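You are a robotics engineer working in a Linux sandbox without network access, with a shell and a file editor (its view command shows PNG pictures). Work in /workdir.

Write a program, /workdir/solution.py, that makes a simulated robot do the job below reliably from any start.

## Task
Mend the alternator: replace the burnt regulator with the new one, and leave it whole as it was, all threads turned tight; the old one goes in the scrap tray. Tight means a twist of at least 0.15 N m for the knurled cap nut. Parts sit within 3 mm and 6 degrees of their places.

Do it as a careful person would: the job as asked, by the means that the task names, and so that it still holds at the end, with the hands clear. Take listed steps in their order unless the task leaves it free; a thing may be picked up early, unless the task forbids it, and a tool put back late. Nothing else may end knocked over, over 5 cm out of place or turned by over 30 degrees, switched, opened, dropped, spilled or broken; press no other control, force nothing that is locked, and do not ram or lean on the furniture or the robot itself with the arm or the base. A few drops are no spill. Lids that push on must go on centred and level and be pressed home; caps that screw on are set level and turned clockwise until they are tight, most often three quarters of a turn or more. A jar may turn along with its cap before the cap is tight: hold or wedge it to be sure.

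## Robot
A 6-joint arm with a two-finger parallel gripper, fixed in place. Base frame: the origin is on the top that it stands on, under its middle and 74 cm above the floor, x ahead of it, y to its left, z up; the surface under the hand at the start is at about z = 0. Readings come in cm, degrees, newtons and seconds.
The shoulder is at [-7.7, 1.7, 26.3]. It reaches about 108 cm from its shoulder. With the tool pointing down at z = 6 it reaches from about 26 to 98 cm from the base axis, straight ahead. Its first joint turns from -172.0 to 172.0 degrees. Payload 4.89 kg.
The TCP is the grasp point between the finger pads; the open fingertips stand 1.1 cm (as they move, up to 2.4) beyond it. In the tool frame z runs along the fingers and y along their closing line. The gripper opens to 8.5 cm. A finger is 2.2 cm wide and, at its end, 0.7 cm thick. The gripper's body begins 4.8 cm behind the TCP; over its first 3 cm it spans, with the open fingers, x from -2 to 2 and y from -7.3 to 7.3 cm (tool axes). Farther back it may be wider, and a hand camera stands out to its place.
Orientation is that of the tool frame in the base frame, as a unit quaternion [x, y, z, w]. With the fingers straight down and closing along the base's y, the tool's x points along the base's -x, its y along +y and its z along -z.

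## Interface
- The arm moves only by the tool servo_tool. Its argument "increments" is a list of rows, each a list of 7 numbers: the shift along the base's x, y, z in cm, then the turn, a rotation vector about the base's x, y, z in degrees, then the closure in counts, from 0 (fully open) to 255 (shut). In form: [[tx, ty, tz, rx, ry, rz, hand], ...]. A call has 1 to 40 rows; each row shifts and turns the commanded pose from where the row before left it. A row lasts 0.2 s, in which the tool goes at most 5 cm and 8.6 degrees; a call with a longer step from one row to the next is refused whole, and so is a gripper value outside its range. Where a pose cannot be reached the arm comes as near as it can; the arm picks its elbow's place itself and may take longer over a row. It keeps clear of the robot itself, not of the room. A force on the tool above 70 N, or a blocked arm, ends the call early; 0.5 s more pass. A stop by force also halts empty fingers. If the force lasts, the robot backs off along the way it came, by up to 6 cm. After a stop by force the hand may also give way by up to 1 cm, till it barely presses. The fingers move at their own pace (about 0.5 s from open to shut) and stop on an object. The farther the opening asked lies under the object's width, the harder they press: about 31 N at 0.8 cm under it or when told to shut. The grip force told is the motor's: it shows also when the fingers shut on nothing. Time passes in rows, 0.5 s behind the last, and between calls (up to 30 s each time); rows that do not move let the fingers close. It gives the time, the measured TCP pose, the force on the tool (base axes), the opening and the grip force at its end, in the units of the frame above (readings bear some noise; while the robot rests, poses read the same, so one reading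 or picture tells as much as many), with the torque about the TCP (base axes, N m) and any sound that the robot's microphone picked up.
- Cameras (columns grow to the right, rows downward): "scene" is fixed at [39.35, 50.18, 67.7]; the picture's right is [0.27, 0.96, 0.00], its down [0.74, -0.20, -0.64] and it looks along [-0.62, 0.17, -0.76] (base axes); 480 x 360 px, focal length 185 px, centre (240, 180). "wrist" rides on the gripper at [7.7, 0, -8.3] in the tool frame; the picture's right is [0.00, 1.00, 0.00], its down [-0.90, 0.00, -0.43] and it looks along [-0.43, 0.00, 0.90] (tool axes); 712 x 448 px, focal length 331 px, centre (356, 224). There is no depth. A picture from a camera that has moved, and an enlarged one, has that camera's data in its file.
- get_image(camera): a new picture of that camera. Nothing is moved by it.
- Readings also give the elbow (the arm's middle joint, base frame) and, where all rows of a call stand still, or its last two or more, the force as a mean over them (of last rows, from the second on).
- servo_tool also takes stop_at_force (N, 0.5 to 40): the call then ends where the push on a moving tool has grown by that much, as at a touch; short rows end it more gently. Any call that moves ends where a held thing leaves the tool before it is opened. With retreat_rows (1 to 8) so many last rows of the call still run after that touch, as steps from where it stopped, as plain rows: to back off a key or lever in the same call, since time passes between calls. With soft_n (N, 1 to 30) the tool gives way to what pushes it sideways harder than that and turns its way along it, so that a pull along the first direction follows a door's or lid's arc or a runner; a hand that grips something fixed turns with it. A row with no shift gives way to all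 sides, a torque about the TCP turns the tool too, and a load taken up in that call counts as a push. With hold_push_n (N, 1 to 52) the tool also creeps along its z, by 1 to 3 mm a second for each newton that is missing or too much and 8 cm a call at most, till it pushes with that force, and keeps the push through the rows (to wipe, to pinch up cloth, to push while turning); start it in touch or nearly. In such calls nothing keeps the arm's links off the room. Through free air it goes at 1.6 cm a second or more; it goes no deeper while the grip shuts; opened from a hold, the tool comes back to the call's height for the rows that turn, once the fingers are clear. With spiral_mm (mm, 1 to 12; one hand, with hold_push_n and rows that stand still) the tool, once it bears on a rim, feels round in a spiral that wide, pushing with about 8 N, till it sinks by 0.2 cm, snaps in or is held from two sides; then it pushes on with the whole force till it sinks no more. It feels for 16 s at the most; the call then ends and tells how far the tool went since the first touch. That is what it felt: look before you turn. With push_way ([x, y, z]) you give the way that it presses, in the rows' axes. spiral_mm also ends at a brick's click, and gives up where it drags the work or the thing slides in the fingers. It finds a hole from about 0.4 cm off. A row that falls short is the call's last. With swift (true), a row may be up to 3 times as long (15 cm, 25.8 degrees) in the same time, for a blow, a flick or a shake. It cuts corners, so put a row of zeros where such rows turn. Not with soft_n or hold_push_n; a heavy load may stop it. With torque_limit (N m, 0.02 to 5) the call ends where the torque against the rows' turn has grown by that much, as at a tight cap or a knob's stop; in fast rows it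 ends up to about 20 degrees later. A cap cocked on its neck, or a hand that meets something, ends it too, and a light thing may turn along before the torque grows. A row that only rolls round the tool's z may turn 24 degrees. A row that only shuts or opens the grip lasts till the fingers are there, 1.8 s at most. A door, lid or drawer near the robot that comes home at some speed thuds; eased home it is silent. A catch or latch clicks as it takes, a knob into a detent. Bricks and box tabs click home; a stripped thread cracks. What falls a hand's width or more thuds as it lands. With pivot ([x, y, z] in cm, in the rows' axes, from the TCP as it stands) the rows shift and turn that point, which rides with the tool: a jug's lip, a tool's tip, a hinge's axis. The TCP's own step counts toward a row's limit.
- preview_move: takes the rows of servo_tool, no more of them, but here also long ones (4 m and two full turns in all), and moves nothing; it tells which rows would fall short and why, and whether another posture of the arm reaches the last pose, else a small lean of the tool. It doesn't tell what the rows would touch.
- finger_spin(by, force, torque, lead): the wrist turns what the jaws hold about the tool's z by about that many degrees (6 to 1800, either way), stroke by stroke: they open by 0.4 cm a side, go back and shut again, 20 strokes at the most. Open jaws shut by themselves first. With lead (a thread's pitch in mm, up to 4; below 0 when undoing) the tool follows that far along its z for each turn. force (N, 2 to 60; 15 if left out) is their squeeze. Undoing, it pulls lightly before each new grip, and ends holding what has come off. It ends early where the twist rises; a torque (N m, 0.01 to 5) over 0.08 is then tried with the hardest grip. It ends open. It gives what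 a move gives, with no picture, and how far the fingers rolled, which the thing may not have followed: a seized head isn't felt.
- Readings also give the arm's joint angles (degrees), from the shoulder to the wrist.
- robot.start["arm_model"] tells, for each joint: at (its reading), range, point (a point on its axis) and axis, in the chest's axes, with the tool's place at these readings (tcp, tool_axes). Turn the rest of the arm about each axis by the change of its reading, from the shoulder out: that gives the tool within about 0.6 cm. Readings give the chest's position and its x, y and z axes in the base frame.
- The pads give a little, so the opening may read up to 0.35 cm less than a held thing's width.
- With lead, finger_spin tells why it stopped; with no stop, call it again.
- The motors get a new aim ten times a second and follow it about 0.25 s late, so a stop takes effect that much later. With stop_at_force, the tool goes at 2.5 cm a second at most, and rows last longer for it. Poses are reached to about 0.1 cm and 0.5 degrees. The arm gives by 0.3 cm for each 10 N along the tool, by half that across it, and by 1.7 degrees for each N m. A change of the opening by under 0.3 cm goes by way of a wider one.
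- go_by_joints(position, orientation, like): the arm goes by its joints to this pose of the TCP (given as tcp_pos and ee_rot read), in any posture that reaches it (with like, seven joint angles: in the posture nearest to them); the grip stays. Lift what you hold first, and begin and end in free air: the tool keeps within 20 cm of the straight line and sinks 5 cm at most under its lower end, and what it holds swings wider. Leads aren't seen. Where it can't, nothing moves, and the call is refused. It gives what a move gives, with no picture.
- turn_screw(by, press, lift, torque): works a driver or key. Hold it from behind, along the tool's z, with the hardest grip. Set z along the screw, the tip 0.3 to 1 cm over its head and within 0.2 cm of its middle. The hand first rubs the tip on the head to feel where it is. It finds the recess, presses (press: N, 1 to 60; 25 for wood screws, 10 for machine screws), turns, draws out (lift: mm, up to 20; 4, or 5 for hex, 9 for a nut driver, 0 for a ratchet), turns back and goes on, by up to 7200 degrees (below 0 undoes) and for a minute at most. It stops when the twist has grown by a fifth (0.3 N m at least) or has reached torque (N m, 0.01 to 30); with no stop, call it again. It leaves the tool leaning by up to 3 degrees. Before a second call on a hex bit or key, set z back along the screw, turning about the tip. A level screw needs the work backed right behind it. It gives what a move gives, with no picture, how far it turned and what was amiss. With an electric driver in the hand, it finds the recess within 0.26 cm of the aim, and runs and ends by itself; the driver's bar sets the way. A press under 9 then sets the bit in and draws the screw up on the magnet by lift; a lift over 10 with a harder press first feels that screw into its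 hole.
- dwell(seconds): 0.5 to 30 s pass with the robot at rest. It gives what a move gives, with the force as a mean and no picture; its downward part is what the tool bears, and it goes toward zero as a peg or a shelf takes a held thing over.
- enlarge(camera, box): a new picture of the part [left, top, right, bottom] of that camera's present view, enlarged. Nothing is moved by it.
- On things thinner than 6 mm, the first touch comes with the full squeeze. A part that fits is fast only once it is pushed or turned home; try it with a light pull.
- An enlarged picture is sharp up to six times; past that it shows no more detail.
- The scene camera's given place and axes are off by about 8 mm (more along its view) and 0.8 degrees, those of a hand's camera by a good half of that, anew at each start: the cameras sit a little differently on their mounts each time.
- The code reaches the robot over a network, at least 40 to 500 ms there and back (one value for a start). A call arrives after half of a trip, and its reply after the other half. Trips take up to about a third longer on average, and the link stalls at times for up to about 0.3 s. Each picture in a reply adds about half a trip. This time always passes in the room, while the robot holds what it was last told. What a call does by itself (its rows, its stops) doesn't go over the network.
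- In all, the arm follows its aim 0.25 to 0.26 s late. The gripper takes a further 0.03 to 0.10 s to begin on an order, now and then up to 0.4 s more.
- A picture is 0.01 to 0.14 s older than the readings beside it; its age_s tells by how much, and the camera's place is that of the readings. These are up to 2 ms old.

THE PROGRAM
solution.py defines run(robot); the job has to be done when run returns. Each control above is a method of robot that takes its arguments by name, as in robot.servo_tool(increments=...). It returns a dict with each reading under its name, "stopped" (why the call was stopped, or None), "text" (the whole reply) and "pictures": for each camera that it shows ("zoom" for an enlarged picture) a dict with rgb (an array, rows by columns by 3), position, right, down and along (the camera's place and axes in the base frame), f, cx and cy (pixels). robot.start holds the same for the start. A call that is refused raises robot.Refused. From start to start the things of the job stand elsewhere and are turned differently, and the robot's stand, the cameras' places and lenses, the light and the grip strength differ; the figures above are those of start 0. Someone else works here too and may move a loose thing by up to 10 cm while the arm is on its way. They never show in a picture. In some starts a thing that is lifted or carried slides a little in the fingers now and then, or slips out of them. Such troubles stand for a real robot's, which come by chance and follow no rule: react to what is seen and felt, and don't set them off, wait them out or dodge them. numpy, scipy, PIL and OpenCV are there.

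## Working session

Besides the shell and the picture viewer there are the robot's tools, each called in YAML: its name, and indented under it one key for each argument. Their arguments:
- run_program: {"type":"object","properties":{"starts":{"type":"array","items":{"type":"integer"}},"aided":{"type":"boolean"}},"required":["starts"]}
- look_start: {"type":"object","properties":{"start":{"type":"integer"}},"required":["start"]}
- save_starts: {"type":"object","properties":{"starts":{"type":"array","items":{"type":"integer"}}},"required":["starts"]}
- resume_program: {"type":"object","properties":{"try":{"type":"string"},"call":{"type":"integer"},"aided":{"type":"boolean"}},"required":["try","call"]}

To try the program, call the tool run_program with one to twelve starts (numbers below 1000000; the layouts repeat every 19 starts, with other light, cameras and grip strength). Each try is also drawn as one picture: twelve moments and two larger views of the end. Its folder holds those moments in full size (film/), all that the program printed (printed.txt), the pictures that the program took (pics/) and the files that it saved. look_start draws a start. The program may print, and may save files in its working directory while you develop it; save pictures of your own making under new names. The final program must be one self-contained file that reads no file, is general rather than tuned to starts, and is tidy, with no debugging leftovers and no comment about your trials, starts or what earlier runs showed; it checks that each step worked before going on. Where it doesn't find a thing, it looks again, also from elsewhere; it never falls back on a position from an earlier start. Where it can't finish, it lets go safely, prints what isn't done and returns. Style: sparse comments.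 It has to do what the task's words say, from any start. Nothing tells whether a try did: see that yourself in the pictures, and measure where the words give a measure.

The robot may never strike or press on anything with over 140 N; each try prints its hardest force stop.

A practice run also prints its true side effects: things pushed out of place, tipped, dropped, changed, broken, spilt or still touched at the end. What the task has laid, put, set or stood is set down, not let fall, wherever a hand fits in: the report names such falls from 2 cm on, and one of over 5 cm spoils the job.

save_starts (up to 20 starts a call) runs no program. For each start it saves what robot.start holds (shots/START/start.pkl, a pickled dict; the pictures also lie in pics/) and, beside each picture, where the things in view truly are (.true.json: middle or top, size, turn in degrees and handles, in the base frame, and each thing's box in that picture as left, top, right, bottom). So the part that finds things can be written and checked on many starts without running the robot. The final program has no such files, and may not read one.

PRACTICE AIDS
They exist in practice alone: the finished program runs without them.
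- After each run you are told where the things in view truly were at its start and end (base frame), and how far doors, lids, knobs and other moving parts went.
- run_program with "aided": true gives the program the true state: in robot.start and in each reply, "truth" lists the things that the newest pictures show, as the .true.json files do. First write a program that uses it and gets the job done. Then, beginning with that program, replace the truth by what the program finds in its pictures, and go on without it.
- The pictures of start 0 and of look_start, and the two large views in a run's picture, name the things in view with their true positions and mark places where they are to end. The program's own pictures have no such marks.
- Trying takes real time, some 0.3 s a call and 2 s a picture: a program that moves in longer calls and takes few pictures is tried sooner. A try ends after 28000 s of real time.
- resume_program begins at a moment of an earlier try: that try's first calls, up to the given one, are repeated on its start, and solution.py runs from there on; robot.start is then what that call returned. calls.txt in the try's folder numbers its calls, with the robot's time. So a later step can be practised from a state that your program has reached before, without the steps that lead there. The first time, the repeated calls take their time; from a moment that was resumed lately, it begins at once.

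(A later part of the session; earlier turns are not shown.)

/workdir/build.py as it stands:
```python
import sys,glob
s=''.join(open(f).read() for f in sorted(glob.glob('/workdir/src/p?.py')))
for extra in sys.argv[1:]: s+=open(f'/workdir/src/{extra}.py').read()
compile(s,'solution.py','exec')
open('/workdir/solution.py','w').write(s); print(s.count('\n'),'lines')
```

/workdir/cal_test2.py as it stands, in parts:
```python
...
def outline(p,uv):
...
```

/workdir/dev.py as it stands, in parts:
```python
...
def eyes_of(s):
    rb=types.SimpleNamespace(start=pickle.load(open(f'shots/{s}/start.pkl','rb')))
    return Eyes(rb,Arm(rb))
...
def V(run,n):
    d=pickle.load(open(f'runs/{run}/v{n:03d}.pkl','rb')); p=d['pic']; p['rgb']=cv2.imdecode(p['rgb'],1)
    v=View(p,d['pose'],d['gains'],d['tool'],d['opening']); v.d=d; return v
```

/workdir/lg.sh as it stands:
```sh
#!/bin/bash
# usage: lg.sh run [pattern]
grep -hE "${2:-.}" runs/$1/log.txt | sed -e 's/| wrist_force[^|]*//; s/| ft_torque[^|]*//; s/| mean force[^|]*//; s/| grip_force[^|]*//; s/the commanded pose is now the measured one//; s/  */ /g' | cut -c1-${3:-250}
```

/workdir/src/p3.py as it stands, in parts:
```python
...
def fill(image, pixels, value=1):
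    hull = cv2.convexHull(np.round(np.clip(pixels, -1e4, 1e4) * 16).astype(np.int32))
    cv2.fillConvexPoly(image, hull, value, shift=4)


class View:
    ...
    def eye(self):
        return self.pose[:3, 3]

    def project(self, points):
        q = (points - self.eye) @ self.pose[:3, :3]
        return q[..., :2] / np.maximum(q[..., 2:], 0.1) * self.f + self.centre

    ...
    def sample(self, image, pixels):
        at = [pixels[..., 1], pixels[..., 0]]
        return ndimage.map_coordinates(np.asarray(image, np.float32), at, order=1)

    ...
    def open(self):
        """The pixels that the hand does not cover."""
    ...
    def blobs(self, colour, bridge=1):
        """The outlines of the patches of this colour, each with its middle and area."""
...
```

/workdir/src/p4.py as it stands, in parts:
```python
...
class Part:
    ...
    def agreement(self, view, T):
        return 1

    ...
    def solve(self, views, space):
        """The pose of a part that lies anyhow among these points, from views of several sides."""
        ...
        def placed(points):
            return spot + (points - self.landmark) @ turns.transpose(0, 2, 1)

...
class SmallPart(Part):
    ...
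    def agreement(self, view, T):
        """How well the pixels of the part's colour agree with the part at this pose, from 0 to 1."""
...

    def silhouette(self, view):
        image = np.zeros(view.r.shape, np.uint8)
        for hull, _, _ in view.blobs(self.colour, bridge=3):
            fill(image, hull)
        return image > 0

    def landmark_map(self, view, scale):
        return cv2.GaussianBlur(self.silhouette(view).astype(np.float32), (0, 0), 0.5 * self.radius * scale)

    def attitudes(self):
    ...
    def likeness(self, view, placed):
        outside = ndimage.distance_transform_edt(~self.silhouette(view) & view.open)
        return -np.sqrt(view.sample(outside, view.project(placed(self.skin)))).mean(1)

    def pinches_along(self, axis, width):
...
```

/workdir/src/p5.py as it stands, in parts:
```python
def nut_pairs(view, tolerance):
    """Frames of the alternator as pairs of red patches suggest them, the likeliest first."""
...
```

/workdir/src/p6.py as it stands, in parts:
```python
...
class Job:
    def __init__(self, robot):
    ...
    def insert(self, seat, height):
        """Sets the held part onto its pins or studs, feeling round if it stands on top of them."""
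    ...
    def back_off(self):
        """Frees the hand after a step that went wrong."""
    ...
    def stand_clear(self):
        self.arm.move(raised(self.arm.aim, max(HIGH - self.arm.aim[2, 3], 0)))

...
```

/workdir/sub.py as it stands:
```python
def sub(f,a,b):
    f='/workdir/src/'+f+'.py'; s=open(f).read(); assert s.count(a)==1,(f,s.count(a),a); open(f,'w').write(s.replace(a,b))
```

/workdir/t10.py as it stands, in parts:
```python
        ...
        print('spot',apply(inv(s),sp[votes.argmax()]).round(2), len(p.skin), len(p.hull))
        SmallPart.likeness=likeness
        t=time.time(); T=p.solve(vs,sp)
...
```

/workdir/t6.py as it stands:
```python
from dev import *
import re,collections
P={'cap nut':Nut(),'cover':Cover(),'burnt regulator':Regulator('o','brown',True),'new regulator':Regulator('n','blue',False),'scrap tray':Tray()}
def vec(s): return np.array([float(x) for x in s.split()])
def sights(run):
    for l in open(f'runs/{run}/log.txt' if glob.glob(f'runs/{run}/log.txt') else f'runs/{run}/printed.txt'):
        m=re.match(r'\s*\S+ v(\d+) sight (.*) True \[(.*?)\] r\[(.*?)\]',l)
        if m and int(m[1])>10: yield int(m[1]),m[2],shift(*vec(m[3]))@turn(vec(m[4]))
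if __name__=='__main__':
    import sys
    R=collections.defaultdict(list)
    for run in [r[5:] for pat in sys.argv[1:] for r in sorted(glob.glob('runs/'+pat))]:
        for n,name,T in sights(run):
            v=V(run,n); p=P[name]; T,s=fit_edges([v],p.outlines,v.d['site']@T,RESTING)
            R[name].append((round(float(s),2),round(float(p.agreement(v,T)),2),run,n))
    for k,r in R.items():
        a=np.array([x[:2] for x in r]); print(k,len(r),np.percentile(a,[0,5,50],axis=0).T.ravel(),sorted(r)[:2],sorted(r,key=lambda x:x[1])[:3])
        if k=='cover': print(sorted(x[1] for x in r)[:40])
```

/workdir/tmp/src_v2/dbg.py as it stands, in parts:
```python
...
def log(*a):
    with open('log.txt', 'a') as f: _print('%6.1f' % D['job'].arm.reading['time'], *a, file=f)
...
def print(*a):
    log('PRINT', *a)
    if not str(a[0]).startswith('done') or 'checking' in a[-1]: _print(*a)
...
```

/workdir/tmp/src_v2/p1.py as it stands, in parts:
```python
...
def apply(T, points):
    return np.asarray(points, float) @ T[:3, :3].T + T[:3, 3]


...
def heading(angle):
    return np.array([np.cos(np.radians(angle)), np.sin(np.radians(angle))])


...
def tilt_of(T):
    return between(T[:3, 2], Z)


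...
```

```bash
cd /workdir && cat > /tmp/e.py <<'E'
import sys; sys.path.insert(0,'/workdir')
from sub import sub
sub('p4','''    def silhouette(self, view):
        image = np.zeros(view.r.shape, np.uint8)
        for hull, _, _ in view.blobs(self.colour, bridge=3):
            fill(image, hull)
        return image > 0

    def landmark_map(self, view, scale):
        return cv2.GaussianBlur(self.silhouette(view).astype(np.float32), (0, 0), 0.5 * self.radius * scale)
''','''    def silhouettes(self, view):
        return [hull for hull, _, _ in view.blobs(self.colour, bridge=3)]

    def landmark_map(self, view, scale):
        image = np.zeros(view.r.shape, np.float32)
        for hull in self.silhouettes(view):
            fill(image, hull)
        return cv2.GaussianBlur(image, (0, 0), 0.5 * self.radius * scale)
''')
sub('p4','''        outside = ndimage.distance_transform_edt(~self.silhouette(view) & view.open)
        return -np.sqrt(view.sample(outside, view.project(placed(self.skin)))).mean(1)
''','''        pixels, ways = view.project(placed(self.skin)), heading(np.arange(0, 360, 20))
        middle = pixels.mean((0, 1)).tolist()
        hull = max(self.silhouettes(view), key=lambda h: cv2.pointPolygonTest(h, middle, True), default=pixels.mean(0))
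        return -np.sqrt(abs((pixels @ ways).max(1) - (hull @ ways).max(0))).mean(1)
''')
E
python3 /tmp/e.py; cat > t11.py <<'E'
from t6 import *
import sys
def space(point): return point + np.mgrid[-6:6:0.2, -6:6:0.2, -3:6:0.2].reshape(3, -1).T
for col in ('red','reddish'):
  if col=='reddish':
    _m=View.mask
    View.mask=lambda s,n:_m(s,'reddish' if n=='red' else n)
  for run in ('018_start14','018_start15','018_start16','018_start17'):
    seen=set()
    for l in open(f'runs/{run}/log.txt'):
      m=re.match(r'\s*\S+ v(\d+) examine (cap nut) \[(.*?)\] (True|False).*T(\[.*)',l)
      if m and m[3] not in seen and len(seen)<8:
        seen.add(m[3]); n=int(m[1]); vs=[V(run,k) for k in (n-2,n-1,n)]; s=vs[0].d['site']; p=P[m[2]]; p.pose=np.eye(4); pt=apply(s,vec(m[3]))
        t=time.time(); T=p.solve(vs,space(pt))
        print(col,run,n,m[4],None if T is None else (apply(inv(s)@T,p.middle).round(2),round(tilt_of(T)),np.mean([p.agreement(v,T) for v in vs]).round(2)),m[5],round(time.time()-t,1))
  # pairs
  out=[]
  for s in sorted(int(x.split('/')[1]) for x in glob.glob('shots/*/start.pkl')):
    e=eyes_of(s); import json
    tr=json.load(open(glob.glob(f'shots/{s}/**/*scene*.true.json',recursive=True)[0]))
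    tr=tr if isinstance(tr,list) else tr.get('things',tr)
    c=[t for t in tr if 'cover' in t['name']]
    ps=nut_pairs(e.plain['scene'],2)
    out.append([round(float(norm(T[:2,3]-c[0]['centre'][:2]))) for T in ps] if c else None)
  print(col,out)
E
python3 t11.py
```

```text
red 018_start14 19 True (array([-8.91, -8.01,  0.8 ]), 180, np.float64(0.88)) [-8.88 -8.01  0.8 ] y81 t180 0.8
red 018_start14 26 True (array([-13.83, -11.68,   1.06]), 90, np.float64(0.92)) [-13.77 -11.71   1.1 ] y46 t90 0.8
red 018_start14 33 True (array([-13.97, -12.  ,   1.06]), 90, np.float64(0.95)) [-13.97 -12.01   1.1 ] y72 t90 0.8
red 018_start14 40 True (array([-13.88, -11.56,   1.06]), 90, np.float64(0.94)) [-13.87 -11.61   1.1 ] y-83 t90 0.9
red 018_start14 47 True (array([-13.77, -11.6 ,   1.06]), 90, np.float64(0.93)) [-13.77 -11.61   1.1 ] y-92 t90 0.8
red 018_start14 54 True (array([-13.68, -11.54,   0.8 ]), 0, np.float64(0.91)) [-13.67 -11.51   0.8 ] y99 t0 0.9
red 018_start14 67 True (array([12.84, 19.74,  1.06]), 90, np.float64(0.94)) [12.89 19.72  1.1 ] y-77 t90 0.7
red 018_start14 72 True (array([12.88, 19.76,  1.06]), 90, np.float64(0.91)) [12.89 19.72  1.1 ] y-77 t90 0.7
red 018_start15 25 True (array([-10.8 ,  15.93,   1.06]), 90, np.float64(0.95)) [-10.78  15.9    1.1 ] y88 t90 0.8
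red 018_start15 32 True (array([-9.15, 16.12,  1.06]), 90, np.float64(0.91)) [-9.08 16.1   1.1 ] y92 t90 0.8
red 018_start15 39 True (array([-8.92, 15.2 ,  1.06]), 90, np.float64(0.91)) [-8.88 15.2   1.1 ] y96 t90 0.8
red 018_start15 46 True (array([-9.02, 15.47,  1.06]), 90, np.float64(0.91)) [-8.98 15.5   1.1 ] y123 t90 0.9
red 018_start15 53 True (array([-9.2 , 15.69,  1.06]), 90, np.float64(0.93)) [-9.18 15.7   1.1 ] y150 t90 0.8
red 018_start15 60 True (array([-8.88, 15.41,  0.8 ]), 0, np.float64(0.94)) [-8.88 15.4   0.8 ] y-56 t0 0.8
red 018_start15 72 True (array([ -0.17, -11.25,   0.8 ]), 0, np.float64(0.96)) [ -0.19 -11.2    0.8 ] y-25 t0 0.8
red 018_start16 19 True (array([-20.1 ,   0.33,   0.8 ]), 180, np.float64(0.94)) [-20.09   0.36   0.8 ] y92 t180 0.8
red 018_start16 26 True (array([-19.78,  -0.11,   1.06]), 90, np.float64(0.94)) [-19.79  -0.14   1.1 ] y144 t90 0.8
red 018_start16 33 True (array([-19.99,  -0.01,   1.06]), 90, np.float64(0.92)) [-19.99  -0.04   1.1 ] y-87 t90 0.8
red 018_start16 40 True (array([-19.98,  -0.01,   1.06]), 90, np.float64(0.92)) [-20.09  -0.04   1.1 ] y-77 t90 0.8
red 018_start16 47 True (array([-20.01,  -0.31,   1.06]), 90, np.float64(0.94)) [-19.99  -0.24   1.1 ] y-67 t90 0.8
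red 018_start16 54 True (array([-19.67,  -0.49,   1.06]), 90, np.float64(0.93)) [-19.69  -0.54   1.1 ] y-62 t90 0.8
red 018_start16 61 True (array([-19.95,  -0.09,   1.06]), 90, np.float64(0.94)) [-19.99  -0.04   1.1 ] y-58 t90 0.8
red 018_start16 68 True (array([-19.97,   0.03,   0.8 ]), 0, np.float64(0.95)) [-19.99   0.06   0.8 ] y-68 t0 0.8
red 018_start17 18 False None [-35.18  -0.06   1.1 ] y90 t90 0.6
red 018_start17 23 False (array([-35.25,  -0.98,   2.78]), 90, np.float64(0.85)) [-35.18  -0.06   1.1 ] y90 t90 0.6
red 018_start17 42 False (array([-35.14,   0.05,   1.11]), 26, np.float64(0.76)) [-35.18  -0.06   1.1 ] y90 t90 0.7
red 018_start17 45 False (array([-35.2 ,  -0.04,   1.06]), 90, np.float64(0.92)) [-35.18  -0.06   1.1 ] y90 t90 0.7
red 018_start17 65 False (array([-35.13,   0.01,   1.19]), 101, np.float64(0.79)) [-35.18  -0.06   1.1 ] y90 t90 0.7
red 018_start17 72 False (array([-34.96,  -0.81,   1.06]), 90, np.float64(0.89)) [-34.78  -0.76   1.1 ] y114 t90 0.7
red 018_start17 92 False (array([-34.72,  -0.68,   1.06]), 90, np.float64(0.82)) [-34.78  -0.76   1.1 ] y114 t90 0.7
red 018_start17 97 False (array([-34.97,  -1.47,   2.53]), 90, np.float64(0.87)) [-34.78  -0.76   1.1 ] y114 t90 0.7
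red [[1], [2], [1], [1], [1], [0], [2], [1], [1], [0], [0], [0], [1], [1], [0], [1], [0], [1], [1]]
reddish 018_start14 19 True (array([-8.91, -8.01,  0.8 ]), 180, np.float64(0.92)) [-8.88 -8.01  0.8 ] y81 t180 0.9
reddish 018_start14 26 True (array([-13.83, -11.68,   1.06]), 90, np.float64(0.94)) [-13.77 -11.71   1.1 ] y46 t90 0.9
reddish 018_start14 33 True (array([-13.97, -12.  ,   1.06]), 90, np.float64(0.96)) [-13.97 -12.01   1.1 ] y72 t90 0.9
reddish 018_start14 40 True (array([-13.88, -11.56,   1.06]), 90, np.float64(0.95)) [-13.87 -11.61   1.1 ] y-83 t90 0.9
reddish 018_start14 47 True (array([-13.77, -11.6 ,   1.06]), 90, np.float64(0.94)) [-13.77 -11.61   1.1 ] y-92 t90 0.9
reddish 018_start14 54 True (array([-13.68, -11.54,   0.8 ]), 0, np.float64(0.96)) [-13.67 -11.51   0.8 ] y99 t0 0.9
reddish 018_start14 67 True (array([12.84, 19.74,  1.06]), 90, np.float64(0.95)) [12.89 19.72  1.1 ] y-77 t90 0.8
reddish 018_start14 72 True (array([12.88, 19.75,  1.06]), 90, np.float64(0.93)) [12.89 19.72  1.1 ] y-77 t90 0.8
reddish 018_start15 25 True (array([-10.8 ,  15.93,   1.06]), 90, np.float64(0.96)) [-10.78  15.9    1.1 ] y88 t90 0.9
reddish 018_start15 32 True (array([-9.15, 16.12,  1.06]), 90, np.float64(0.96)) [-9.08 16.1   1.1 ] y92 t90 0.8
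reddish 018_start15 39 True (array([-8.92, 15.2 ,  1.06]), 90, np.float64(0.95)) [-8.88 15.2   1.1 ] y96 t90 0.9
reddish 018_start15 46 True (array([-9.02, 15.47,  1.06]), 90, np.float64(0.95)) [-8.98 15.5   1.1 ] y123 t90 0.9
reddish 018_start15 53 True (array([-9.2 , 15.69,  1.06]), 90, np.float64(0.95)) [-9.18 15.7   1.1 ] y150 t90 0.9
reddish 018_start15 60 True (array([-8.88, 15.41,  0.8 ]), 0, np.float64(0.96)) [-8.88 15.4   0.8 ] y-56 t0 0.8
reddish 018_start15 72 True (array([ -0.17, -11.25,   0.8 ]), 0, np.float64(0.96)) [ -0.19 -11.2    0.8 ] y-25 t0 0.8
reddish 018_start16 19 True (array([-20.1 ,   0.33,   0.8 ]), 180, np.float64(0.94)) [-20.09   0.36   0.8 ] y92 t180 0.8
reddish 018_start16 26 True (array([-19.78,  -0.11,   1.06]), 90, np.float64(0.96)) [-19.79  -0.14   1.1 ] y144 t90 0.8
reddish 018_start16 33 True (array([-19.99,  -0.01,   1.06]), 90, np.float64(0.95)) [-19.99  -0.04   1.1 ] y-87 t90 0.8
reddish 018_start16 40 True (array([-19.98,  -0.01,   1.06]), 90, np.float64(0.94)) [-20.09  -0.04   1.1 ] y-77 t90 0.8
reddish 018_start16 47 True (array([-20.01,  -0.31,   1.06]), 90, np.float64(0.96)) [-19.99  -0.24   1.1 ] y-67 t90 0.9
reddish 018_start16 54 True (array([-19.67,  -0.49,   1.06]), 90, np.float64(0.95)) [-19.69  -0.54   1.1 ] y-62 t90 0.9
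reddish 018_start16 61 True (array([-19.95,  -0.09,   1.06]), 90, np.float64(0.95)) [-19.99  -0.04   1.1 ] y-58 t90 0.9
reddish 018_start16 68 True (array([-19.97,   0.03,   0.8 ]), 0, np.float64(0.97)) [-19.99   0.06   0.8 ] y-68 t0 0.8
reddish 018_start17 18 False None [-35.18  -0.06   1.1 ] y90 t90 0.6
reddish 018_start17 23 False (array([-35.23,  -0.11,   1.06]), 90, np.float64(0.88)) [-35.18  -0.06   1.1 ] y90 t90 0.7
reddish 018_start17 42 False (array([-35.14,   0.05,   1.11]), 26, np.float64(0.82)) [-35.18  -0.06   1.1 ] y90 t90 0.7
reddish 018_start17 45 False (array([-35.04,   1.5 ,  -1.53]), 19, np.float64(0.83)) [-35.18  -0.06   1.1 ] y90 t90 0.7
reddish 018_start17 65 False (array([-35.14,   0.01,   1.18]), 101, np.float64(0.86)) [-35.18  -0.06   1.1 ] y90 t90 0.7
reddish 018_start17 72 False (array([-34.94,  -1.92,   3.39]), 74, np.float64(0.85)) [-34.78  -0.76   1.1 ] y114 t90 0.7
reddish 018_start17 92 False (array([-34.7 ,  -0.67,   1.06]), 90, np.float64(0.88)) [-34.78  -0.76   1.1 ] y114 t90 0.7
reddish 018_start17 97 False (array([-35.04,  -2.1 ,   3.65]), 90, np.float64(0.86)) [-34.78  -0.76   1.1 ] y114 t90 0.7
reddish [[1], [2], [1], [1], [1], [0], [2], [1], [1], [0], [0], [0], [1], [1], [], [1], [0], [1], [1]]
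```

```bash
cd /workdir && cat > /tmp/e.py <<'E'
import sys; sys.path.insert(0,'/workdir')
from sub import sub
sub('p4','''                fill(drawn, view.project(apply(T, outline.points)), 1 if outline.colour in (self.colour, "dark") else 2)''',
'''                fill(drawn, view.project(apply(T, outline.points)), 2 if outline.colour in ("white", "yellow") else 1)''')
sub('p4','super().__init__("cap nut", "red", outlines','super().__init__("cap nut", "reddish", outlines')
sub('p6','''        job.back_off()
    job.stand_clear()''','''        with suppress(Trouble, robot.Refused):
            job.back_off()
    with suppress(Trouble, robot.Refused):
        job.stand_clear()''')
E
python3 /tmp/e.py; tail -c 200 src/p6.py; time python3 t6.py '01[5-8]*'
```

```text
ble}\nnot done: {', '.join(name for name, _ in steps)}")
        with suppress(Trouble, robot.Refused):
            job.back_off()
    with suppress(Trouble, robot.Refused):
        job.stand_clear()
cap nut 153 [0.47  0.664 0.99  0.81  0.866 0.96 ] [(0.47, 0.81, '018_start17', 69), (0.53, 0.81, '018_start17', 67)] [(0.53, 0.81, '018_start17', 67), (0.47, 0.81, '018_start17', 69), (0.6, 0.81, '018_start17', 198)]
scrap tray 16 [0.82 0.85 0.96 1.   1.   1.  ] [(0.82, 1.0, '018_start15', 91), (0.86, 1.0, '017_start11', 30)] [(0.89, 1.0, '016_start10', 11), (0.88, 1.0, '017_start10', 11), (0.99, 1.0, '017_start10', 30)]
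cover 30 [0.74  0.786 0.965 0.93  0.93  0.94 ] [(0.74, 0.94, '017_start13', 38), (0.75, 0.94, '017_start10', 39)] [(0.97, 0.93, '017_start11', 26), (0.92, 0.93, '017_start11', 39), (1.0, 0.93, '017_start11', 43)]
[0.93, 0.93, 0.93, 0.93, 0.93, 0.93, 0.93, 0.94, 0.94, 0.94, 0.94, 0.94, 0.94, 0.94, 0.94, 0.94, 0.94, 0.94, 0.94, 0.94, 0.94, 0.94, 0.94, 0.94, 0.94, 0.94, 0.94, 0.94, 0.94, 0.94]
burnt regulator 24 [0.85  0.87  0.94  0.9   0.9   0.925] [(0.85, 0.9, '018_start14', 133), (0.87, 0.91, '017_start10', 28)] [(0.88, 0.9, '018_start14', 127), (0.88, 0.9, '018_start14', 129), (0.85, 0.9, '018_start14', 133)]
new regulator 44 [0.92  0.93  0.97  0.87  0.87  0.945] [(0.92, 0.96, '018_start15', 128), (0.93, 0.87, '018_start14', 168)] [(0.94, 0.87, '018_start14', 154), (0.93, 0.87, '018_start14', 168), (0.94, 0.87, '018_start14', 182)]
real	0m8.514s
user	0m8.459s
sys	0m0.128s
```

```bash
cd /workdir && python3 t6.py '01[2-7]*' '018_start1[456]' 2>&1 | grep -E 'nut|regul'
```

```text
cap nut 241 [0.8  0.88 0.99 0.89 0.94 0.96] [(0.8, 0.95, '018_start15', 50), (0.8, 0.95, '018_start16', 30)] [(0.92, 0.89, '017_start13', 57), (1.0, 0.91, '012_start3', 54), (1.0, 0.92, '012_start3', 17)]
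burnt regulator 81 [0.85 0.87 0.95 0.64 0.66 0.89] [(0.85, 0.78, '013_start7', 96), (0.85, 0.89, '013_start12', 82)] [(0.92, 0.64, '013_start12', 105), (0.97, 0.65, '013_start1', 95), (0.99, 0.65, '013_start1', 110)]
new regulator 93 [0.92  0.94  0.97  0.87  0.888 0.97 ] [(0.92, 0.96, '018_start15', 128), (0.93, 0.87, '018_start14', 168)] [(0.94, 0.87, '018_start14', 154), (0.93, 0.87, '018_start14', 168), (0.94, 0.87, '018_start14', 182)]
```

```bash
cd /workdir && cat > /tmp/e.py <<'E'
import sys; sys.path.insert(0,'/workdir')
from sub import sub
sub('p4','''class SmallPart(Part):
    least_agreement = 0.72
''','''class SmallPart(Part):
    least_support, least_agreement = 0.68, 0.82
''')
sub('p4','''        self.least_agreement = 0.5 if scorched else 0.82
''','''        if scorched:
            self.least_agreement = 0.5
''')
E
python3 /tmp/e.py; sed -i 's/^        SmallPart.likeness=likeness//' t10.py; python3 t10.py | grep -v spot; python3 build.py dbg x3
```

```text
018_start14 132 burnt regulator False None [ 0.02 -2.6  12.1 ] y0 t0 4.5
018_start14 145 new regulator False (array([ 20.78, -10.55,   1.1 ]), 0, -123) [ 21.03 -10.78   1.1 ] y-123 t0 4.0
018_start14 153 new regulator True (array([ 14.38, -14.47,   0.9 ]), 90, -29) [ 14.43 -14.48   1.2 ] y-29 t90 3.7
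018_start14 160 new regulator True (array([ 17.29, -10.02,   0.9 ]), 90, -29) [17.32 -9.98  1.2 ] y-29 t90 3.7
018_start14 174 new regulator True (array([17.31, -9.99,  0.9 ]), 90, -28) [17.32 -9.98  1.2 ] y-28 t90 3.7
018_start15 88 burnt regulator False (array([ 0.01, -2.93, 12.07]), 0, 0) [ 0.01 -2.6  12.1 ] y1 t0 4.2
018_start15 102 new regulator True (array([ 14.06, -11.59,   1.1 ]), 0, -110) [ 14.31 -11.71   1.1 ] y-110 t0 3.8
018_start15 113 new regulator True (array([  2.08, -17.62,   1.1 ]), 180, 101) [  2.31 -17.5    1.1 ] y101 t180 4.1
018_start15 120 new regulator True (array([  9.99, -17.32,   0.9 ]), 90, 101) [ 10.01 -17.31   1.2 ] y101 t90 3.9
018_start15 127 new regulator True (array([  9.97, -17.28,   1.1 ]), 0, -49) [ 10.21 -17.11   1.1 ] y-49 t0 3.6
018_start16 98 burnt regulator False (array([ 5.09, -3.3 ,  1.66]), 180, 24) [11.82 -5.51  1.1 ] y-50 t0 3.7
1592 lines
```

run_program:
  starts: [14,15,16,18]
  aided: true

```text
start 14: the program ran to its end; ended at 1071 s after 518 calls; force stops 0; side effects: none; picture: runs/019_start14/film.png
truly, at the start (base frame, cm): regulator middle [61.7, -36.5, 1.1], turned -156.0 degrees; alternator cover middle [37.0, -21.5, 13.7], turned 0.0 degrees; alt scrap top [60.3, -13.7, 0.4], turned -4.0 degrees; leaflet middle [60.0, 10.3, 13.3], turned 1.0 degrees; scrap tray middle [60.3, -13.7, 1.4], turned -4.0 degrees
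truly, at the end (base frame, cm): regulator middle [37.6, -36.0, 1.1], turned -53.0 degrees; alternator cover middle [44.9, -42.3, 2.7], turned -2.0 degrees; knurled cap nut middle [23.2, -33.1, 0.8], turned -157.0 degrees; knurled cap nut middle [52.1, -27.0, 0.8], turned 122.0 degrees
a part slipped out of the fingers; looking again
a part slipped out of the fingers; looking again
a part slipped out of the fingers; looking again
a part slipped out of the fingers; looking again
a part slipped out of the fingers; looking again
the fingers met something on their way to the new regulator; looking again
the fingers met something on their way to the new regulator; looking again
the arm has no way to where the new regulator is or goes; looking again
the arm has no way to where the new regulator is or goes; looking again
the arm has no way to where the new regulator is or goes; looking again
the arm has no way to where the new regulator is or goes; looking again
the arm has no way to where the new regulator is or goes; looking again
the fingers met something on their way to the new regulator; looking again
the arm has no way to where the new regulator is or goes; looking again
the arm has no way to where the new regulator is or goes; looking again
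stopped: the new regulator could not be brought to its place
not done: fitting the new regulator, fitting the cover, tightening the cap nuts, checking the scrap tray

start 15: the program ran to its end; ended at 606 s after 351 calls; force stops 0; side effects: none; picture: runs/019_start15/film.png
truly, at the start (base frame, cm): regulator middle [19.1, 61.1, 1.1], turned -20.0 degrees; alternator cover middle [11.5, 47.0, 13.7], turned 90.0 degrees; knurled cap nut middle [11.5, 42.8, 14.9], turned 90.0 degrees; knurled cap nut middle [11.5, 51.2, 14.9], turned 90.0 degrees; alt scrap top [8.0, 65.3, 0.4], turned 64.0 degrees; scrap tray middle [8.0, 65.3, 1.4], turned 64.0 degrees
truly, at the end (base frame, cm): regulator middle [19.1, 61.1, 1.1], turned -20.0 degrees; alternator cover middle [11.5, 47.0, 13.7], turned 90.0 degrees; knurled cap nut middle [-5.8, 37.0, 0.8], turned 76.0 degrees; knurled cap nut middle [11.5, 51.2, 14.9], turned 90.0 degrees; alt scrap top [8.0, 65.3, 0.4], turned 64.0 degrees; work gloves middle [-29.4, 31.2, 1.3], turned 82.0 degrees; scrap tray middle [8.0, 65.3, 1.4], turned 64.0 degrees
a part slipped out of the fingers; looking again
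the arm was stopped on its way; looking again
stopped: the cap nut could not be brought to its place
not done: taking off the cap nuts, taking off the cover, putting the burnt regulator in the scrap tray, fitting the new regulator, fitting the cover, tightening the cap nuts, checking the scrap tray

start 16: the program ran to its end; ended at 3400 s after 2032 calls; force stops 0; side effects: none; picture: runs/019_start16/film.png
truly, at the start (base frame, cm): regulator middle [18.0, -63.8, 1.1], turned -141.0 degrees; alternator cover middle [23.5, -52.0, 13.7], turned -90.0 degrees; knurled cap nut middle [23.5, -56.2, 14.9], turned -90.0 degrees; alt scrap top [7.7, -73.2, 0.4], turned -79.0 degrees; jerry can middle [67.0, -6.0, 13.5], turned -86.0 degrees
truly, at the end (base frame, cm): regulator middle [10.5, -48.6, 1.2], turned -116.0 degrees; alternator cover middle [4.6, -44.8, 2.7], turned -62.0 degrees; knurled cap nut middle [26.3, -36.2, 0.8], turned -36.0 degrees; knurled cap nut middle [8.5, -57.5, 0.8], turned -111.0 degrees; burnt regulator middle [8.7, -73.6, 1.5], turned -35.0 degrees; alt scrap top [7.4, -73.1, 0.4], turned -80.0 degrees; scrap tray middle [7.4, -73.1, 1.4], turned -80.0 degrees
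a part slipped out of the fingers; looking again
a part slipped out of the fingers; looking again
a part slipped out of the fingers; looking again
the burnt regulator does not sit in the fingers as it should; looking again
the burnt regulator does not stay where it was seen; looking again
a part slipped out of the fingers; looking again
a part slipped out of the fingers; looking again
the new regulator does not stay where it was seen; looking again
the new regulator does not stay where it was seen; looking again
the new regulator does not stay where it was seen; looking again
the new regulator does not stay where it was seen; looking again
the new regulator does not stay where it was seen; looking again
the new regulator does not stay where it was seen; looking again
the new regulator does not stay where it was seen; looking again
the new regulator does not stay where it was seen; looking again
the new regulator does not stay where it was seen; looking again
the new regulator does not stay where it was seen; looking again
stopped: the new regulator could not be brought to its place
not done: fitting the new regulator, fitting the cover, tightening the cap nuts, checking the scrap tray

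start 18: the program ran to its end; ended at 1992 s after 733 calls; force stops 0; side effects: none; picture: runs/019_start18/film.png
truly, at the start (base frame, cm): regulator middle [24.3, 70.3, 1.1], turned -46.0 degrees; alternator cover middle [16.5, 47.0, 13.7], turned 90.0 degrees; knurled cap nut middle [16.5, 42.8, 14.9], turned 90.0 degrees; knurled cap nut middle [16.5, 51.2, 14.9], turned 90.0 degrees; alt scrap top [11.8, 64.7, 0.4], turned -127.0 degrees; leaflet middle [-13.0, 77.2, 13.3], turned 88.0 degrees; scrap tray middle [11.8, 64.7, 1.4], turned -127.0 degrees
truly, at the end (base frame, cm): alternator cover middle [16.5, 47.0, 13.7], turned 89.0 degrees; knurled cap nut middle [16.5, 42.8, 14.9], turned 175.0 degrees; knurled cap nut middle [16.5, 51.2, 14.9], turned -157.0 degrees; burnt regulator middle [11.6, 64.9, 1.5], turned 53.0 degrees; alt scrap top [11.8, 64.7, 0.4], turned -127.0 degrees; scrap tray middle [11.8, 64.7, 1.4], turned -127.0 degrees; leaflet middle [-13.0, 77.2, 13.3], turned 88.0 degrees
a part slipped out of the fingers; looking again
a part slipped out of the fingers; looking again
a part slipped out of the fingers; looking again
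a part slipped out of the fingers; looking again
a part slipped out of the fingers; looking again
a part slipped out of the fingers; looking again
a part slipped out of the fingers; looking again
done: checking the scrap tray
```

```bash
cd /workdir; echo 14; ./lg.sh 019_start14 . 200 | awk '$1>560' | head -70; echo 15;  ./lg.sh 019_start15 . 200 | head -50
```

```text
14
 564.7 v30 hold cap nut [-0. -0.01 0.01] r[0.1 0.2 0.2] w 2.16 [0.91] at [15.7 -5.33 -0.02] r[ 0. -0. 54.9] T[15.7 -5.3 0.8] y122 t0
 568.2 v31 hold cap nut [-0. -0.01 0.01] r[0.1 0.2 0.2] w 2.16 [0.97, 0.95] at [15.15 -5.41 3.52] r[ 0.1 0.1 54.9] T[15.1 -5.4 4.3] y122 t0
 574.1 lower left -0.02 off [ 0.02 -0.04 -0.02] r[ 0. -0. -0.] F [0.6, 0.4, 0.7] touch True
 580.3 v32 sight cap nut True [15.08 -5.5 0. ] r[ 0. -0. 54.9] [0.99] T[15.1 -5.5 0.8] y122 t0
 580.3 PRINT done: taking off the cap nuts
 585.7 v33 sight cover True [-0.02 -0.01 11. ] r[ 0. 0. -1.] [0.76] T[ 0. 0.01 13.7 ] y0 t0
 591.2 v34 sight cover True [ 0.03 0.01 11. ] r[0. 0. 0.] [0.75] T[ 0. 0.01 13.7 ] y0 t0
 597.1 v35 hold cover [ 0. -0.02 0.06] r[-0.3 -0. 0.1] w 2.43 [0.79] at [ 0.04 0.1 11.02] r[-0. 0. 0.] T[ 0. 0.11 13.7 ] y0 t0
 609.0 v36 hold cover [ 0.01 -0.02 0.05] r[-0.3 -0.1 0.2] w 2.43 [0.85, 0.88] at [ 6.89 -18.79 3.59] r[-0.1 0.1 0.1] T[ 6.89 -18.8 6.2 ] y0 t0
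 615.1 lower left -0.00 off [ 0.09 -0.01 -0.01] r[ 0. -0.1 0. ] F [-0.8, 0.3, 1.2] touch True
 621.8 v37 sight cover True [ 6.81 -18.83 0. ] r[ 0. 0. -1.2] [0.83] T[ 6.89 -18.8 2.7 ] y0 t0
 621.8 PRINT done: taking off the cover
 626.6 v38 sight burnt regulator True [ 0.03 -2.91 11. ] r[0. 0. 0.1] [0.97] T[ 0. -2.59 12.1 ] y0 t0
 633.4 v39 sight burnt regulator True [-0.03 -2.84 11. ] r[ 0. 0. -0.1] [0.83] T[ 0. -2.59 12.1 ] y0 t0
 639.0 v40 hold burnt regulator [-0.07 -0. -0.03] r[ 0.1 0. -0.2] w 4.39 [0.66] at [-0.07 -2.86 11. ] r[-0. -0.2 -0.1] T[ 0. -2.59 12.1 ] y0 t0
 641.6 INJECTED DROP burnt regulator tool at [-0.1 -2.8 19.5]
 641.6 > servo_tool {} tcp_pos: [36.98, -24.27, 21.92] | gripper_width: 0.0 
 647.3 PRINT a part slipped out of the fingers; looking again
 653.4 v41 sight burnt regulator True [-0.04 -2.85 11. ] r[0. 0. 0.5] [0.89] T[ 0. -2.59 12.1 ] y0 t0
 669.5 v44 examine burnt regulator [-0. -2.9 12.1] True [-0.02 -2.89 10.96] r[-0. 0. 0.5] c [-0.02 -2.89 12.06] [0.92, 0.35, 0.92, 0.53, 0.48, 0.92, 0.4, 0.46] T[ 0. -2.59 12.1 ] y0 t0
 680.1 v45 sight burnt regulator True [-0.04 -2.88 10.96] r[-0. 0. 0.6] [0.84] T[ 0. -2.59 12.1 ] y0 t0
 685.7 v46 hold burnt regulator [ 0.06 -0.01 0.02] r[-0.2 0.1 -0. ] w 4.39 [0.69] at [ 0.02 -2.89 10.96] r[-0.1 -0.1 0.6] T[ 0. -2.59 12.1 ] y1 t0
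 696.2 v47 sight scrap tray True [23.33 7.89 0. ] r[ 0. 0. -4.2] [0.97] T[23.31 7.79 1.4 ] y-4 t0
 701.2 v48 hold burnt regulator [ 0.06 -0.01 0.02] r[-0.2 0.1 -0.2] w 4.39 [0.96, 0.95] at [23.37 7.92 3.99] r[ 0. 0.1 40.8] T[23.21 8.19 5.1 ] y41 t0
 706.9 lower left -0.04 off [ 0. -0.03 -0.04] r[ 0.1 -0.1 0. ] F [-0.2, 0.3, -0.4] touch True
 713.2 v49 sight burnt regulator True [23.31 7.93 0.4 ] r[ 0. 0. 40.8] [0.93] T[23.11 8.09 1.5 ] y41 t0
 717.0 v50 sight scrap tray True [23.33 7.85 0. ] r[ 0. 0. -4.3] [1.0] T[23.31 7.79 1.4 ] y-4 t0
 717.0 PRINT done: putting the burnt regulator in the scrap tray
 723.2 v51 sight new regulator True [ 24.6 -14.79 0. ] r[ -0. -0. -155.9] [0.95] T[ 24.69 -15.01 1.1 ] y-156 t0
 727.9 v52 sight new regulator True [ 24.6 -14.74 0. ] r[ -0. -0. -155.8] [0.97] T[ 24.69 -15.01 1.1 ] y-156 t0
 734.3 v53 hold new regulator [ 0.04 -0.02 -0.05] r[-0.3 0.1 0.1] w 4.41 [0.94] at [ 24.6 -14.72 0.02] r[ -0. 0.1 -155.8] T[ 24.79 -15.01 1.1 ] y-156 t0
 739.9 INJECTED DROP new regulator tool at [ 16.4 -11.3 17.9]
 739.9 > servo_tool {} tcp_pos: [53.42, -32.77, 20.39] | gripper_width: 0.0 
 745.9 PRINT a part slipped out of the fingers; looking again
 752.6 v54 sight new regulator True [ 17.75 -12.13 0. ] r[ -0. -0. -113.8] [0.2, 0.88, 0.98] T[ 18.09 -12.21 1.1 ] y-114 t0
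 767.4 v57 examine new regulator [ 17.7 -12.1 1.1] True [ 17.79 -12.15 0. ] r[ 0. 0. -113.9] c [ 17.79 -12.15 1.1 ] [0.99, 0.87, 0.99, 0.44, 0.47, 1.0, 0.8, 0.39] T[ 18.09 -12.21 1.1 ] y-114 t0
 777.4 v58 sight new regulator True [ 17.75 -12.11 0. ] r[ 0. 0. -113.8] [0.98] T[ 18.09 -12.21 1.1 ] y-114 t0
 783.8 v59 hold new regulator [-0.04 -0.01 -0.06] r[-0.1 0.3 -0.1] w 4.38 [0.93] at [ 17.8 -12.07 -0. ] r[ 0.1 0.1 -113.7] T[ 18.09 -12.21 1.1 ] y-114 t0
 789.3 INJECTED DROP new regulator tool at [ 0.4 -3.2 17.7]
 789.3 > servo_tool {} tcp_pos: [37.45, -24.58, 20.2] | gripper_width: 0.01 
 797.1 PRINT a part slipped out of the fingers; looking again
 803.9 v60 sight new regulator False [ 0.47 -3.02 11. ] r[ 0. 0. -2.7] [0.08] T[ 0.59 -14.49 1.1 ] y-53 t0
 803.9 v61 sight new regulator True [ 0.35 -14.61 0. ] r[ 0. 0. -52.9] [0.18, 0.44, 0.93] T[ 0.59 -14.49 1.1 ] y-53 t0
 818.7 v64 examine new regulator [ 0.3 -14.6 1.1] True [ 0.36 -14.66 0. ] r[ 0. 0. -52.7] c [ 0.36 -14.66 1.1 ] [0.97, 0.41, 0.44, 0.88, 0.97, 0.47, 0.49, 0.97] T[ 0.59 -14.49 1.1 ] y-53 t0
 818.7 pinch flaw 3.8 up [0. 0. 1.] lean 18
 827.2 v65 sight new regulator True [ 0.38 -14.63 0. ] r[ 0. 0. -52.5] [0.94] T[ 0.59 -14.49 1.1 ] y-53 t0
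 831.2 PRINT the fingers met something on their way to the new regulator; looking again
 838.7 v66 sight new regulator True [ 0.37 -14.61 0. ] r[ 0. 0. -52.6] [0.94] T[ 0.59 -14.49 1.1 ] y-53 t0
 851.8 v69 examine new regulator [ 0.4 -14.6 1.1] True [ 0.39 -14.66 0. ] r[ -0. 0. -52.5] c [ 0.39 -14.66 1.1 ] [0.98, 0.81, 0.97, 0.53, 0.5, 0.98, 0.88, 0.43] T[ 0.59 -14.49 1.1 ] y-53 t0
 851.8 pinch flaw 2.4 up [0. 0. 1.] lean 18
 861.4 v70 sight new regulator True [ 0.37 -14.65 0. ] r[ -0. 0. -52.5] [1.0] T[ 0.59 -14.49 1.1 ] y-53 t0
 864.4 PRINT the fingers met something on their way to the new regulator; looking again
 872.1 v71 sight new regulator True [ 0.36 -14.64 0. ] r[ -0. 0. -52.5] [0.97] T[ 0.59 -14.49 1.1 ] y-53 t0
 884.5 v74 examine new regulator [ 0.4 -14.6 1.1] True [ 0.39 -14.64 0. ] r[ 0. 0. -52.4] c [ 0.39 -14.64 1.1 ] [0.96, 0.94, 0.79, 0.47, 0.47, 0.87, 0.96, 0.35] T[ 0.59 -14.49 1.1 ] y-53 t0
 884.5 PRINT the arm has no way to where the new regulator is or goes; looking again
 895.7 v75 sight new regulator True [ 0.37 -14.61 0. ] r[ 0. 0. -52.6] [0.94] T[ 0.59 -14.49 1.1 ] y-53 t0
 908.5 v78 examine new regulator [ 0.4 -14.6 1.1] True [ 0.39 -14.63 0. ] r[ 0. -0. -52.5] c [ 0.39 -14.63 1.1 ] [0.98, 0.98, 0.81, 0.62, 0.57, 0.89, 0.98, 0.53] T[ 0.59 -14.49 1.1 ] y-53 t0
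 908.5 PRINT the arm has no way to where the new regulator is or goes; looking again
 918.8 v79 sight new regulator True [ 0.39 -14.66 0. ] r[ 0. -0. -52.4] [0.97] T[ 0.59 -14.49 1.1 ] y-53 t0
 932.2 v82 examine new regulator [ 0.4 -14.7 1.1] True [ 0.37 -14.64 0. ] r[ 0. -0. -52.5] c [ 0.37 -14.64 1.1 ] [0.96, 0.96, 0.88, 0.54, 0.51, 0.8, 0.95, 0.41] T[ 0.59 -14.49 1.1 ] y-53 t0
 932.2 PRINT the arm has no way to where the new regulator is or goes; looking again
 943.2 v83 sight new regulator True [ 0.37 -14.62 0. ] r[ 0. -0. -52.5] [0.93] T[ 0.59 -14.49 1.1 ] y-53 t0
 956.2 v86 examine new regulator [ 0.4 -14.6 1.1] True [ 0.38 -14.63 0. ] r[ 0. -0. -52.4] c [ 0.38 -14.63 1.1 ] [0.98, 0.98, 0.81, 0.64, 0.53, 0.88, 0.98, 0.5] T[ 0.59 -14.49 1.1 ] y-53 t0
 956.2 PRINT the arm has no way to where the new regulator is or goes; looking again
 966.5 v87 sight new regulator True [ 0.36 -14.66 0. ] r[ 0. -0. -52.5] [0.98] T[ 0.59 -14.49 1.1 ] y-53 t0
 979.6 v90 examine new regulator [ 0.4 -14.7 1.1] True [ 0.38 -14.65 0. ] r[ -0. 0. -52.5] c [ 0.38 -14.65 1.1 ] [0.95, 0.56, 0.57, 0.95, 0.8, 0.51, 0.54, 0.87] T[ 0.59 -14.49 1.1 ] y-53 t0
 979.6 PRINT the arm has no way to where the new regulator is or goes; looking again
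 990.6 v91 sight new regulator True [ 0.4 -14.61 0. ] r[ -0. 0. -52.6] [0.95] T[ 0.59 -14.49 1.1 ] y-53 t0
1003.3 v94 examine new regulator [ 0.4 -14.6 1.1] True [ 0.39 -14.64 0. ] r[ -0. -0. -52.5] c [ 0.39 -14.64 1.1 ] [0.97, 0.98, 0.81, 0.64, 0.51, 0.88, 0.97, 0.49] T[ 0.59 -14.49 1.1 ] y-53 t0
1012.7 v95 sight new regulator True [ 0.34 -14.65 0. ] r[ -0. -0. -52.5] [0.98] T[ 0.59 -14.49 1.1 ] y-53 t0
15
 22.7 site [11.52 46.98 0. ] r[ 0. 0. 90.] mount [ 8.12 0.1 -8.28]
 38.7 site [11.51 46.97 0. ] r[ 0. 0. 90.] mount [ 8.07 0.11 -8.25]
 38.7 v10 sight new regulator True [13.9 -7.52 0. ] r[ -0. -0. -110.3] [0.76, 0.87] T[14.14 -7.58 1.1 ] y-110 t0
 38.7 v10 sight scrap tray True [18.32 3.46 0. ] r[ 0. 0. -26.3] [0.31, 0.17, 0.85, 0.3, 0.17, 0.87] T[18.33 3.53 1.4 ] y-26 t0
 38.7 PRINT done: finding the things
 42.6 v11 sight cap nut True [-4.2 0. 14.15] r[0. 0. 0.] [0.94, 0.99, 0.99] T[-4.17 0.01 14.9 ] y0 t0
 46.4 v12 sight cap nut True [-4.2 0. 14.15] r[0. 0. 0.] [0.99, 0.99, 0.99] T[-4.17 0.01 14.9 ] y0 t0
 50.1 > finger_spin {'by': -1800, 'lead': -1.0, 'force': 30} tcp_pos: [11.42, 42.79, 17.06] | gripper_width: 3.26 | fingers rolled: -791.0 | strokes: 6
 115.7 > finger_spin {'by': -1800, 'lead': -1.0, 'force': 30} tcp_pos: [11.54, 42.84, 17.21] | gripper_width: 3.42 | fingers rolled: -900.0 | strokes: 6
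 184.5 > finger_spin {'by': -1800, 'lead': -1.0, 'force': 30} tcp_pos: [11.55, 42.79, 17.92] | gripper_width: 2.2 | fingers rolled: -720.0 | strokes: 5 | stopped: it has come off its thread and is sti
 239.3 v13 hold cap nut [0.03 0. 0.01] r[-0.1 -0.1 -0.2] w 2.2 [0.94] at [-4.19 -0.09 15.26] r[-0. 0.7 69.8] T[-4.17 -0.09 16.1 ] y-106 t0
 241.6 INJECTED DROP cap nut tool at [-4.1 8.2 21.4]
 241.6 > servo_tool {} tcp_pos: [3.23, 42.89, 23.89] | gripper_width: 0.0 
 247.1 PRINT a part slipped out of the fingers; looking again
 254.9 v14 sight cap nut False [-4.1 8.24 0. ] r[ 0. 0. 37.5] [0.0] T[ 4.23 0.01 14.9 ] y0 t0
 254.9 v15 sight cap nut False [-4.1 8.24 0. ] r[ 0. 0. 37.5] [0.0] T[ 4.23 0.01 14.9 ] y0 t0
 264.4 v17 sight cap nut False [-4.1 8.24 0. ] r[ 0. 0. 37.5] [0.0] T[ 4.23 0.01 14.9 ] y0 t0
 264.4 v18 sight cap nut False [-4.1 8.24 0. ] r[ 0. 0. 37.5] [0.0, 0.97] T[ 4.23 0.01 14.9 ] y0 t0
 267.6 v20 sight cap nut False [-4.1 8.24 0. ] r[ 0. 0. 37.5] [0.0] T[ 4.23 0.01 14.9 ] y0 t0
 267.6 v21 sight cap nut False [-4.1 8.24 0. ] r[ 0. 0. 37.5] [0.0] T[ 4.23 0.01 14.9 ] y0 t0
 272.2 v23 sight cap nut False [-4.1 8.24 0. ] r[ 0. 0. 37.5] [0.0] T[ 4.23 0.01 14.9 ] y0 t0
 272.2 v24 sight cap nut False [-4.1 8.24 0. ] r[ 0. 0. 37.5] [0.0, 1.0, 0.8] T[ 4.23 0.01 14.9 ] y0 t0
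 289.8 v28 examine cap nut [-11.2 29.5 0.8] True [-11.23 29.62 1.6 ] r[154.5 92.3 0. ] c [-11.23 29.62 0.8 ] [0.0, 0.63, 0.41, 0.89, 0.92, 0.54, 0.38, 0.92] T[-11.19 29.6 0.8 ] y156 t180
 289.8 pinch flaw 25.0 up [-0.97 0.26 0. ] lean 36
 292.3 > servo_tool {} tcp_pos: [-14.99, 34.11, 30.17] | gripper_width: 3.83 | out of reach, approached as far as the arm can: row 13 (row 13: the arm would meet the robot's body; short by 0.6 cm and 
 295.5 PRINT the arm was stopped on its way; looking again
 296.5 > servo_tool {} tcp_pos: [-15.0, 34.11, 30.16] | gripper_width: 4.79 | out of reach, approached as far as the arm can: row 2 (row 2: the arm would meet the robot's body; short by 0.4 cm and 0.0
 301.5 v29 sight cap nut True [-11.19 29.62 1.6 ] r[153.7 93.6 0. ] [0.98] T[-11.19 29.6 0.8 ] y156 t180
 318.2 v32 examine cap nut [-11.2 29.6 0.8] True [-11.24 29.66 1.6 ] r[165.1 -71.6 -0. ] c [-11.24 29.66 0.8 ] [0.87, 0.87, 0.85, 0.87, 0.85, 0.43, 0.65, 0.85] T[-11.19 29.6 0.8 ] y156 t180
 318.2 pinch flaw 25.0 up [0.87 0.5 0. ] lean 36
 328.4 v33 sight cap nut True [-11.24 29.59 1.6 ] r[164.9 -72.2 -0. ] [1.0] T[-11.19 29.6 0.8 ] y156 t180
 334.6 v34 hold cap nut [ 0.05 0.01 -0.07] r[-0.1 -0.2 -0.3] w 2.15 [0.85] at [-11.33 29.46 1.64] r[-164.8 72.2 -0.1] T[-11.39 29.6 0.8 ] y155 t180
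 344.2 v35 hold cap nut [ 0.04 0.02 -0.07] r[-0.1 -0.2 -0.3] w 2.15 [0.94, 0.95] at [-11.27 18.33 4.51] r[ -68.1 -85.6 -102.3] T[-10.99 19.1 4.4 ] y-17 t90
 349.1 lower left 0.18 off [ 0.12 0.15 -0.08] r[ 0.1 -0.2 0. ] F [-0.6, -0.1, 1.5] touch True
 356.7 v36 sight cap nut True [-11.25 18.3 1.06] r[ -69.3 -85.6 -102.8] [0.8] T[-10.99 19. 1.1 ] y-18 t90
 356.7 pinch flaw 21.8 up [0.71 0.71 0. ] lean 15
 362.1 v37 sight cap nut True [-11.24 18.2 1.06] r[ -67.6 -86.2 -101.6] [0.94] T[-10.99 19. 1.1 ] y-18 t90
 367.8 v38 hold cap nut [-0.16 0.01 -0.03] r[-0.1 0.2 -0.1] w 2.18 [0.99] at [-11.21 18.22 1.06] r[ -67.6 -86.2 -101.6] T[-10.99 19. 1.1 ] y-18 t90
 374.2 v39 hold cap nut [-0.13 0. -0.03] r[-0.1 0.2 -0.1] w 2.18 [1.0, 1.0] at [-10.56 18.41 4.48] r[ -9.5 -99.7 -77.6] T[-10.99 19.1 4.5 ] y33 t90
 379.4 lower left 0.03 off [0.02 0.03 0.05] r[0.2 0.1 0.2] F [-0.8, -0.1, -0.4] touch True
 385.0 v40 sight cap nut True [-10.94 18.15 1.06] r[-10.4 -99.8 -77.9] [0.87, 0.49] T[-11.39 18.8 1.1 ] y33 t90
 385.0 pinch flaw 21.8 up [0.71 0.71 0. ] lean 0
 388.7 v41 sight cap nut True [-10.95 18.15 1.06] r[ -11.7 -100. -79. ] [0.95] T[-11.39 18.8 1.1 ] y33 t90
 393.3 v42 hold cap nut [-0.03 0.02 0.04] r[-0. -0.3 0. ] w 2.22 [1.0] at [-10.91 18.16 1.06] r[ -11.7 -100. -79. ] T[-11.39 18.8 1.1 ] y33 t90
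 399.0 v43 hold cap nut [-0.03 0.02 0.04] r[-0. -0.3 0. ] w 2.22 [0.99, 1.0] at [-10.23 18.98 4.58] r[ 28.8 -88.3 -41.8] T[-11.09 19.1 4.6 ] y82 t90
 404.3 lower left -0.00 off [-0.01 0.01 -0. ] r[0.2 0. 0.1] F [1.0, -0.4, -0.6] touch True
 409.9 v44 sight cap nut True [-10.29 18.2 1.06] r[ 29.5 -87.8 -41.2] [0.8, 0.39] T[-11.08 18.3 1.1 ] y81 t88
 409.9 pinch flaw 21.8 up [0.71 0.71 0. ] lean 0
 413.6 v45 sight cap nut True [-10.27 18.16 1.06] r[ 30.2 -87.5 -40.5] [0.81] T[-11.08 18.3 1.1 ] y81 t88
 418.9 v46 hold cap nut [-0.32 0.01 -0.03] r[-0.2 -0.1 0.3] w 2.19 [0.99] at [-10.12 18.09 1.01] r[ 30.7 -87.4 -41. ] T[-11.08 18.2 1.2 ] y83 t88
```

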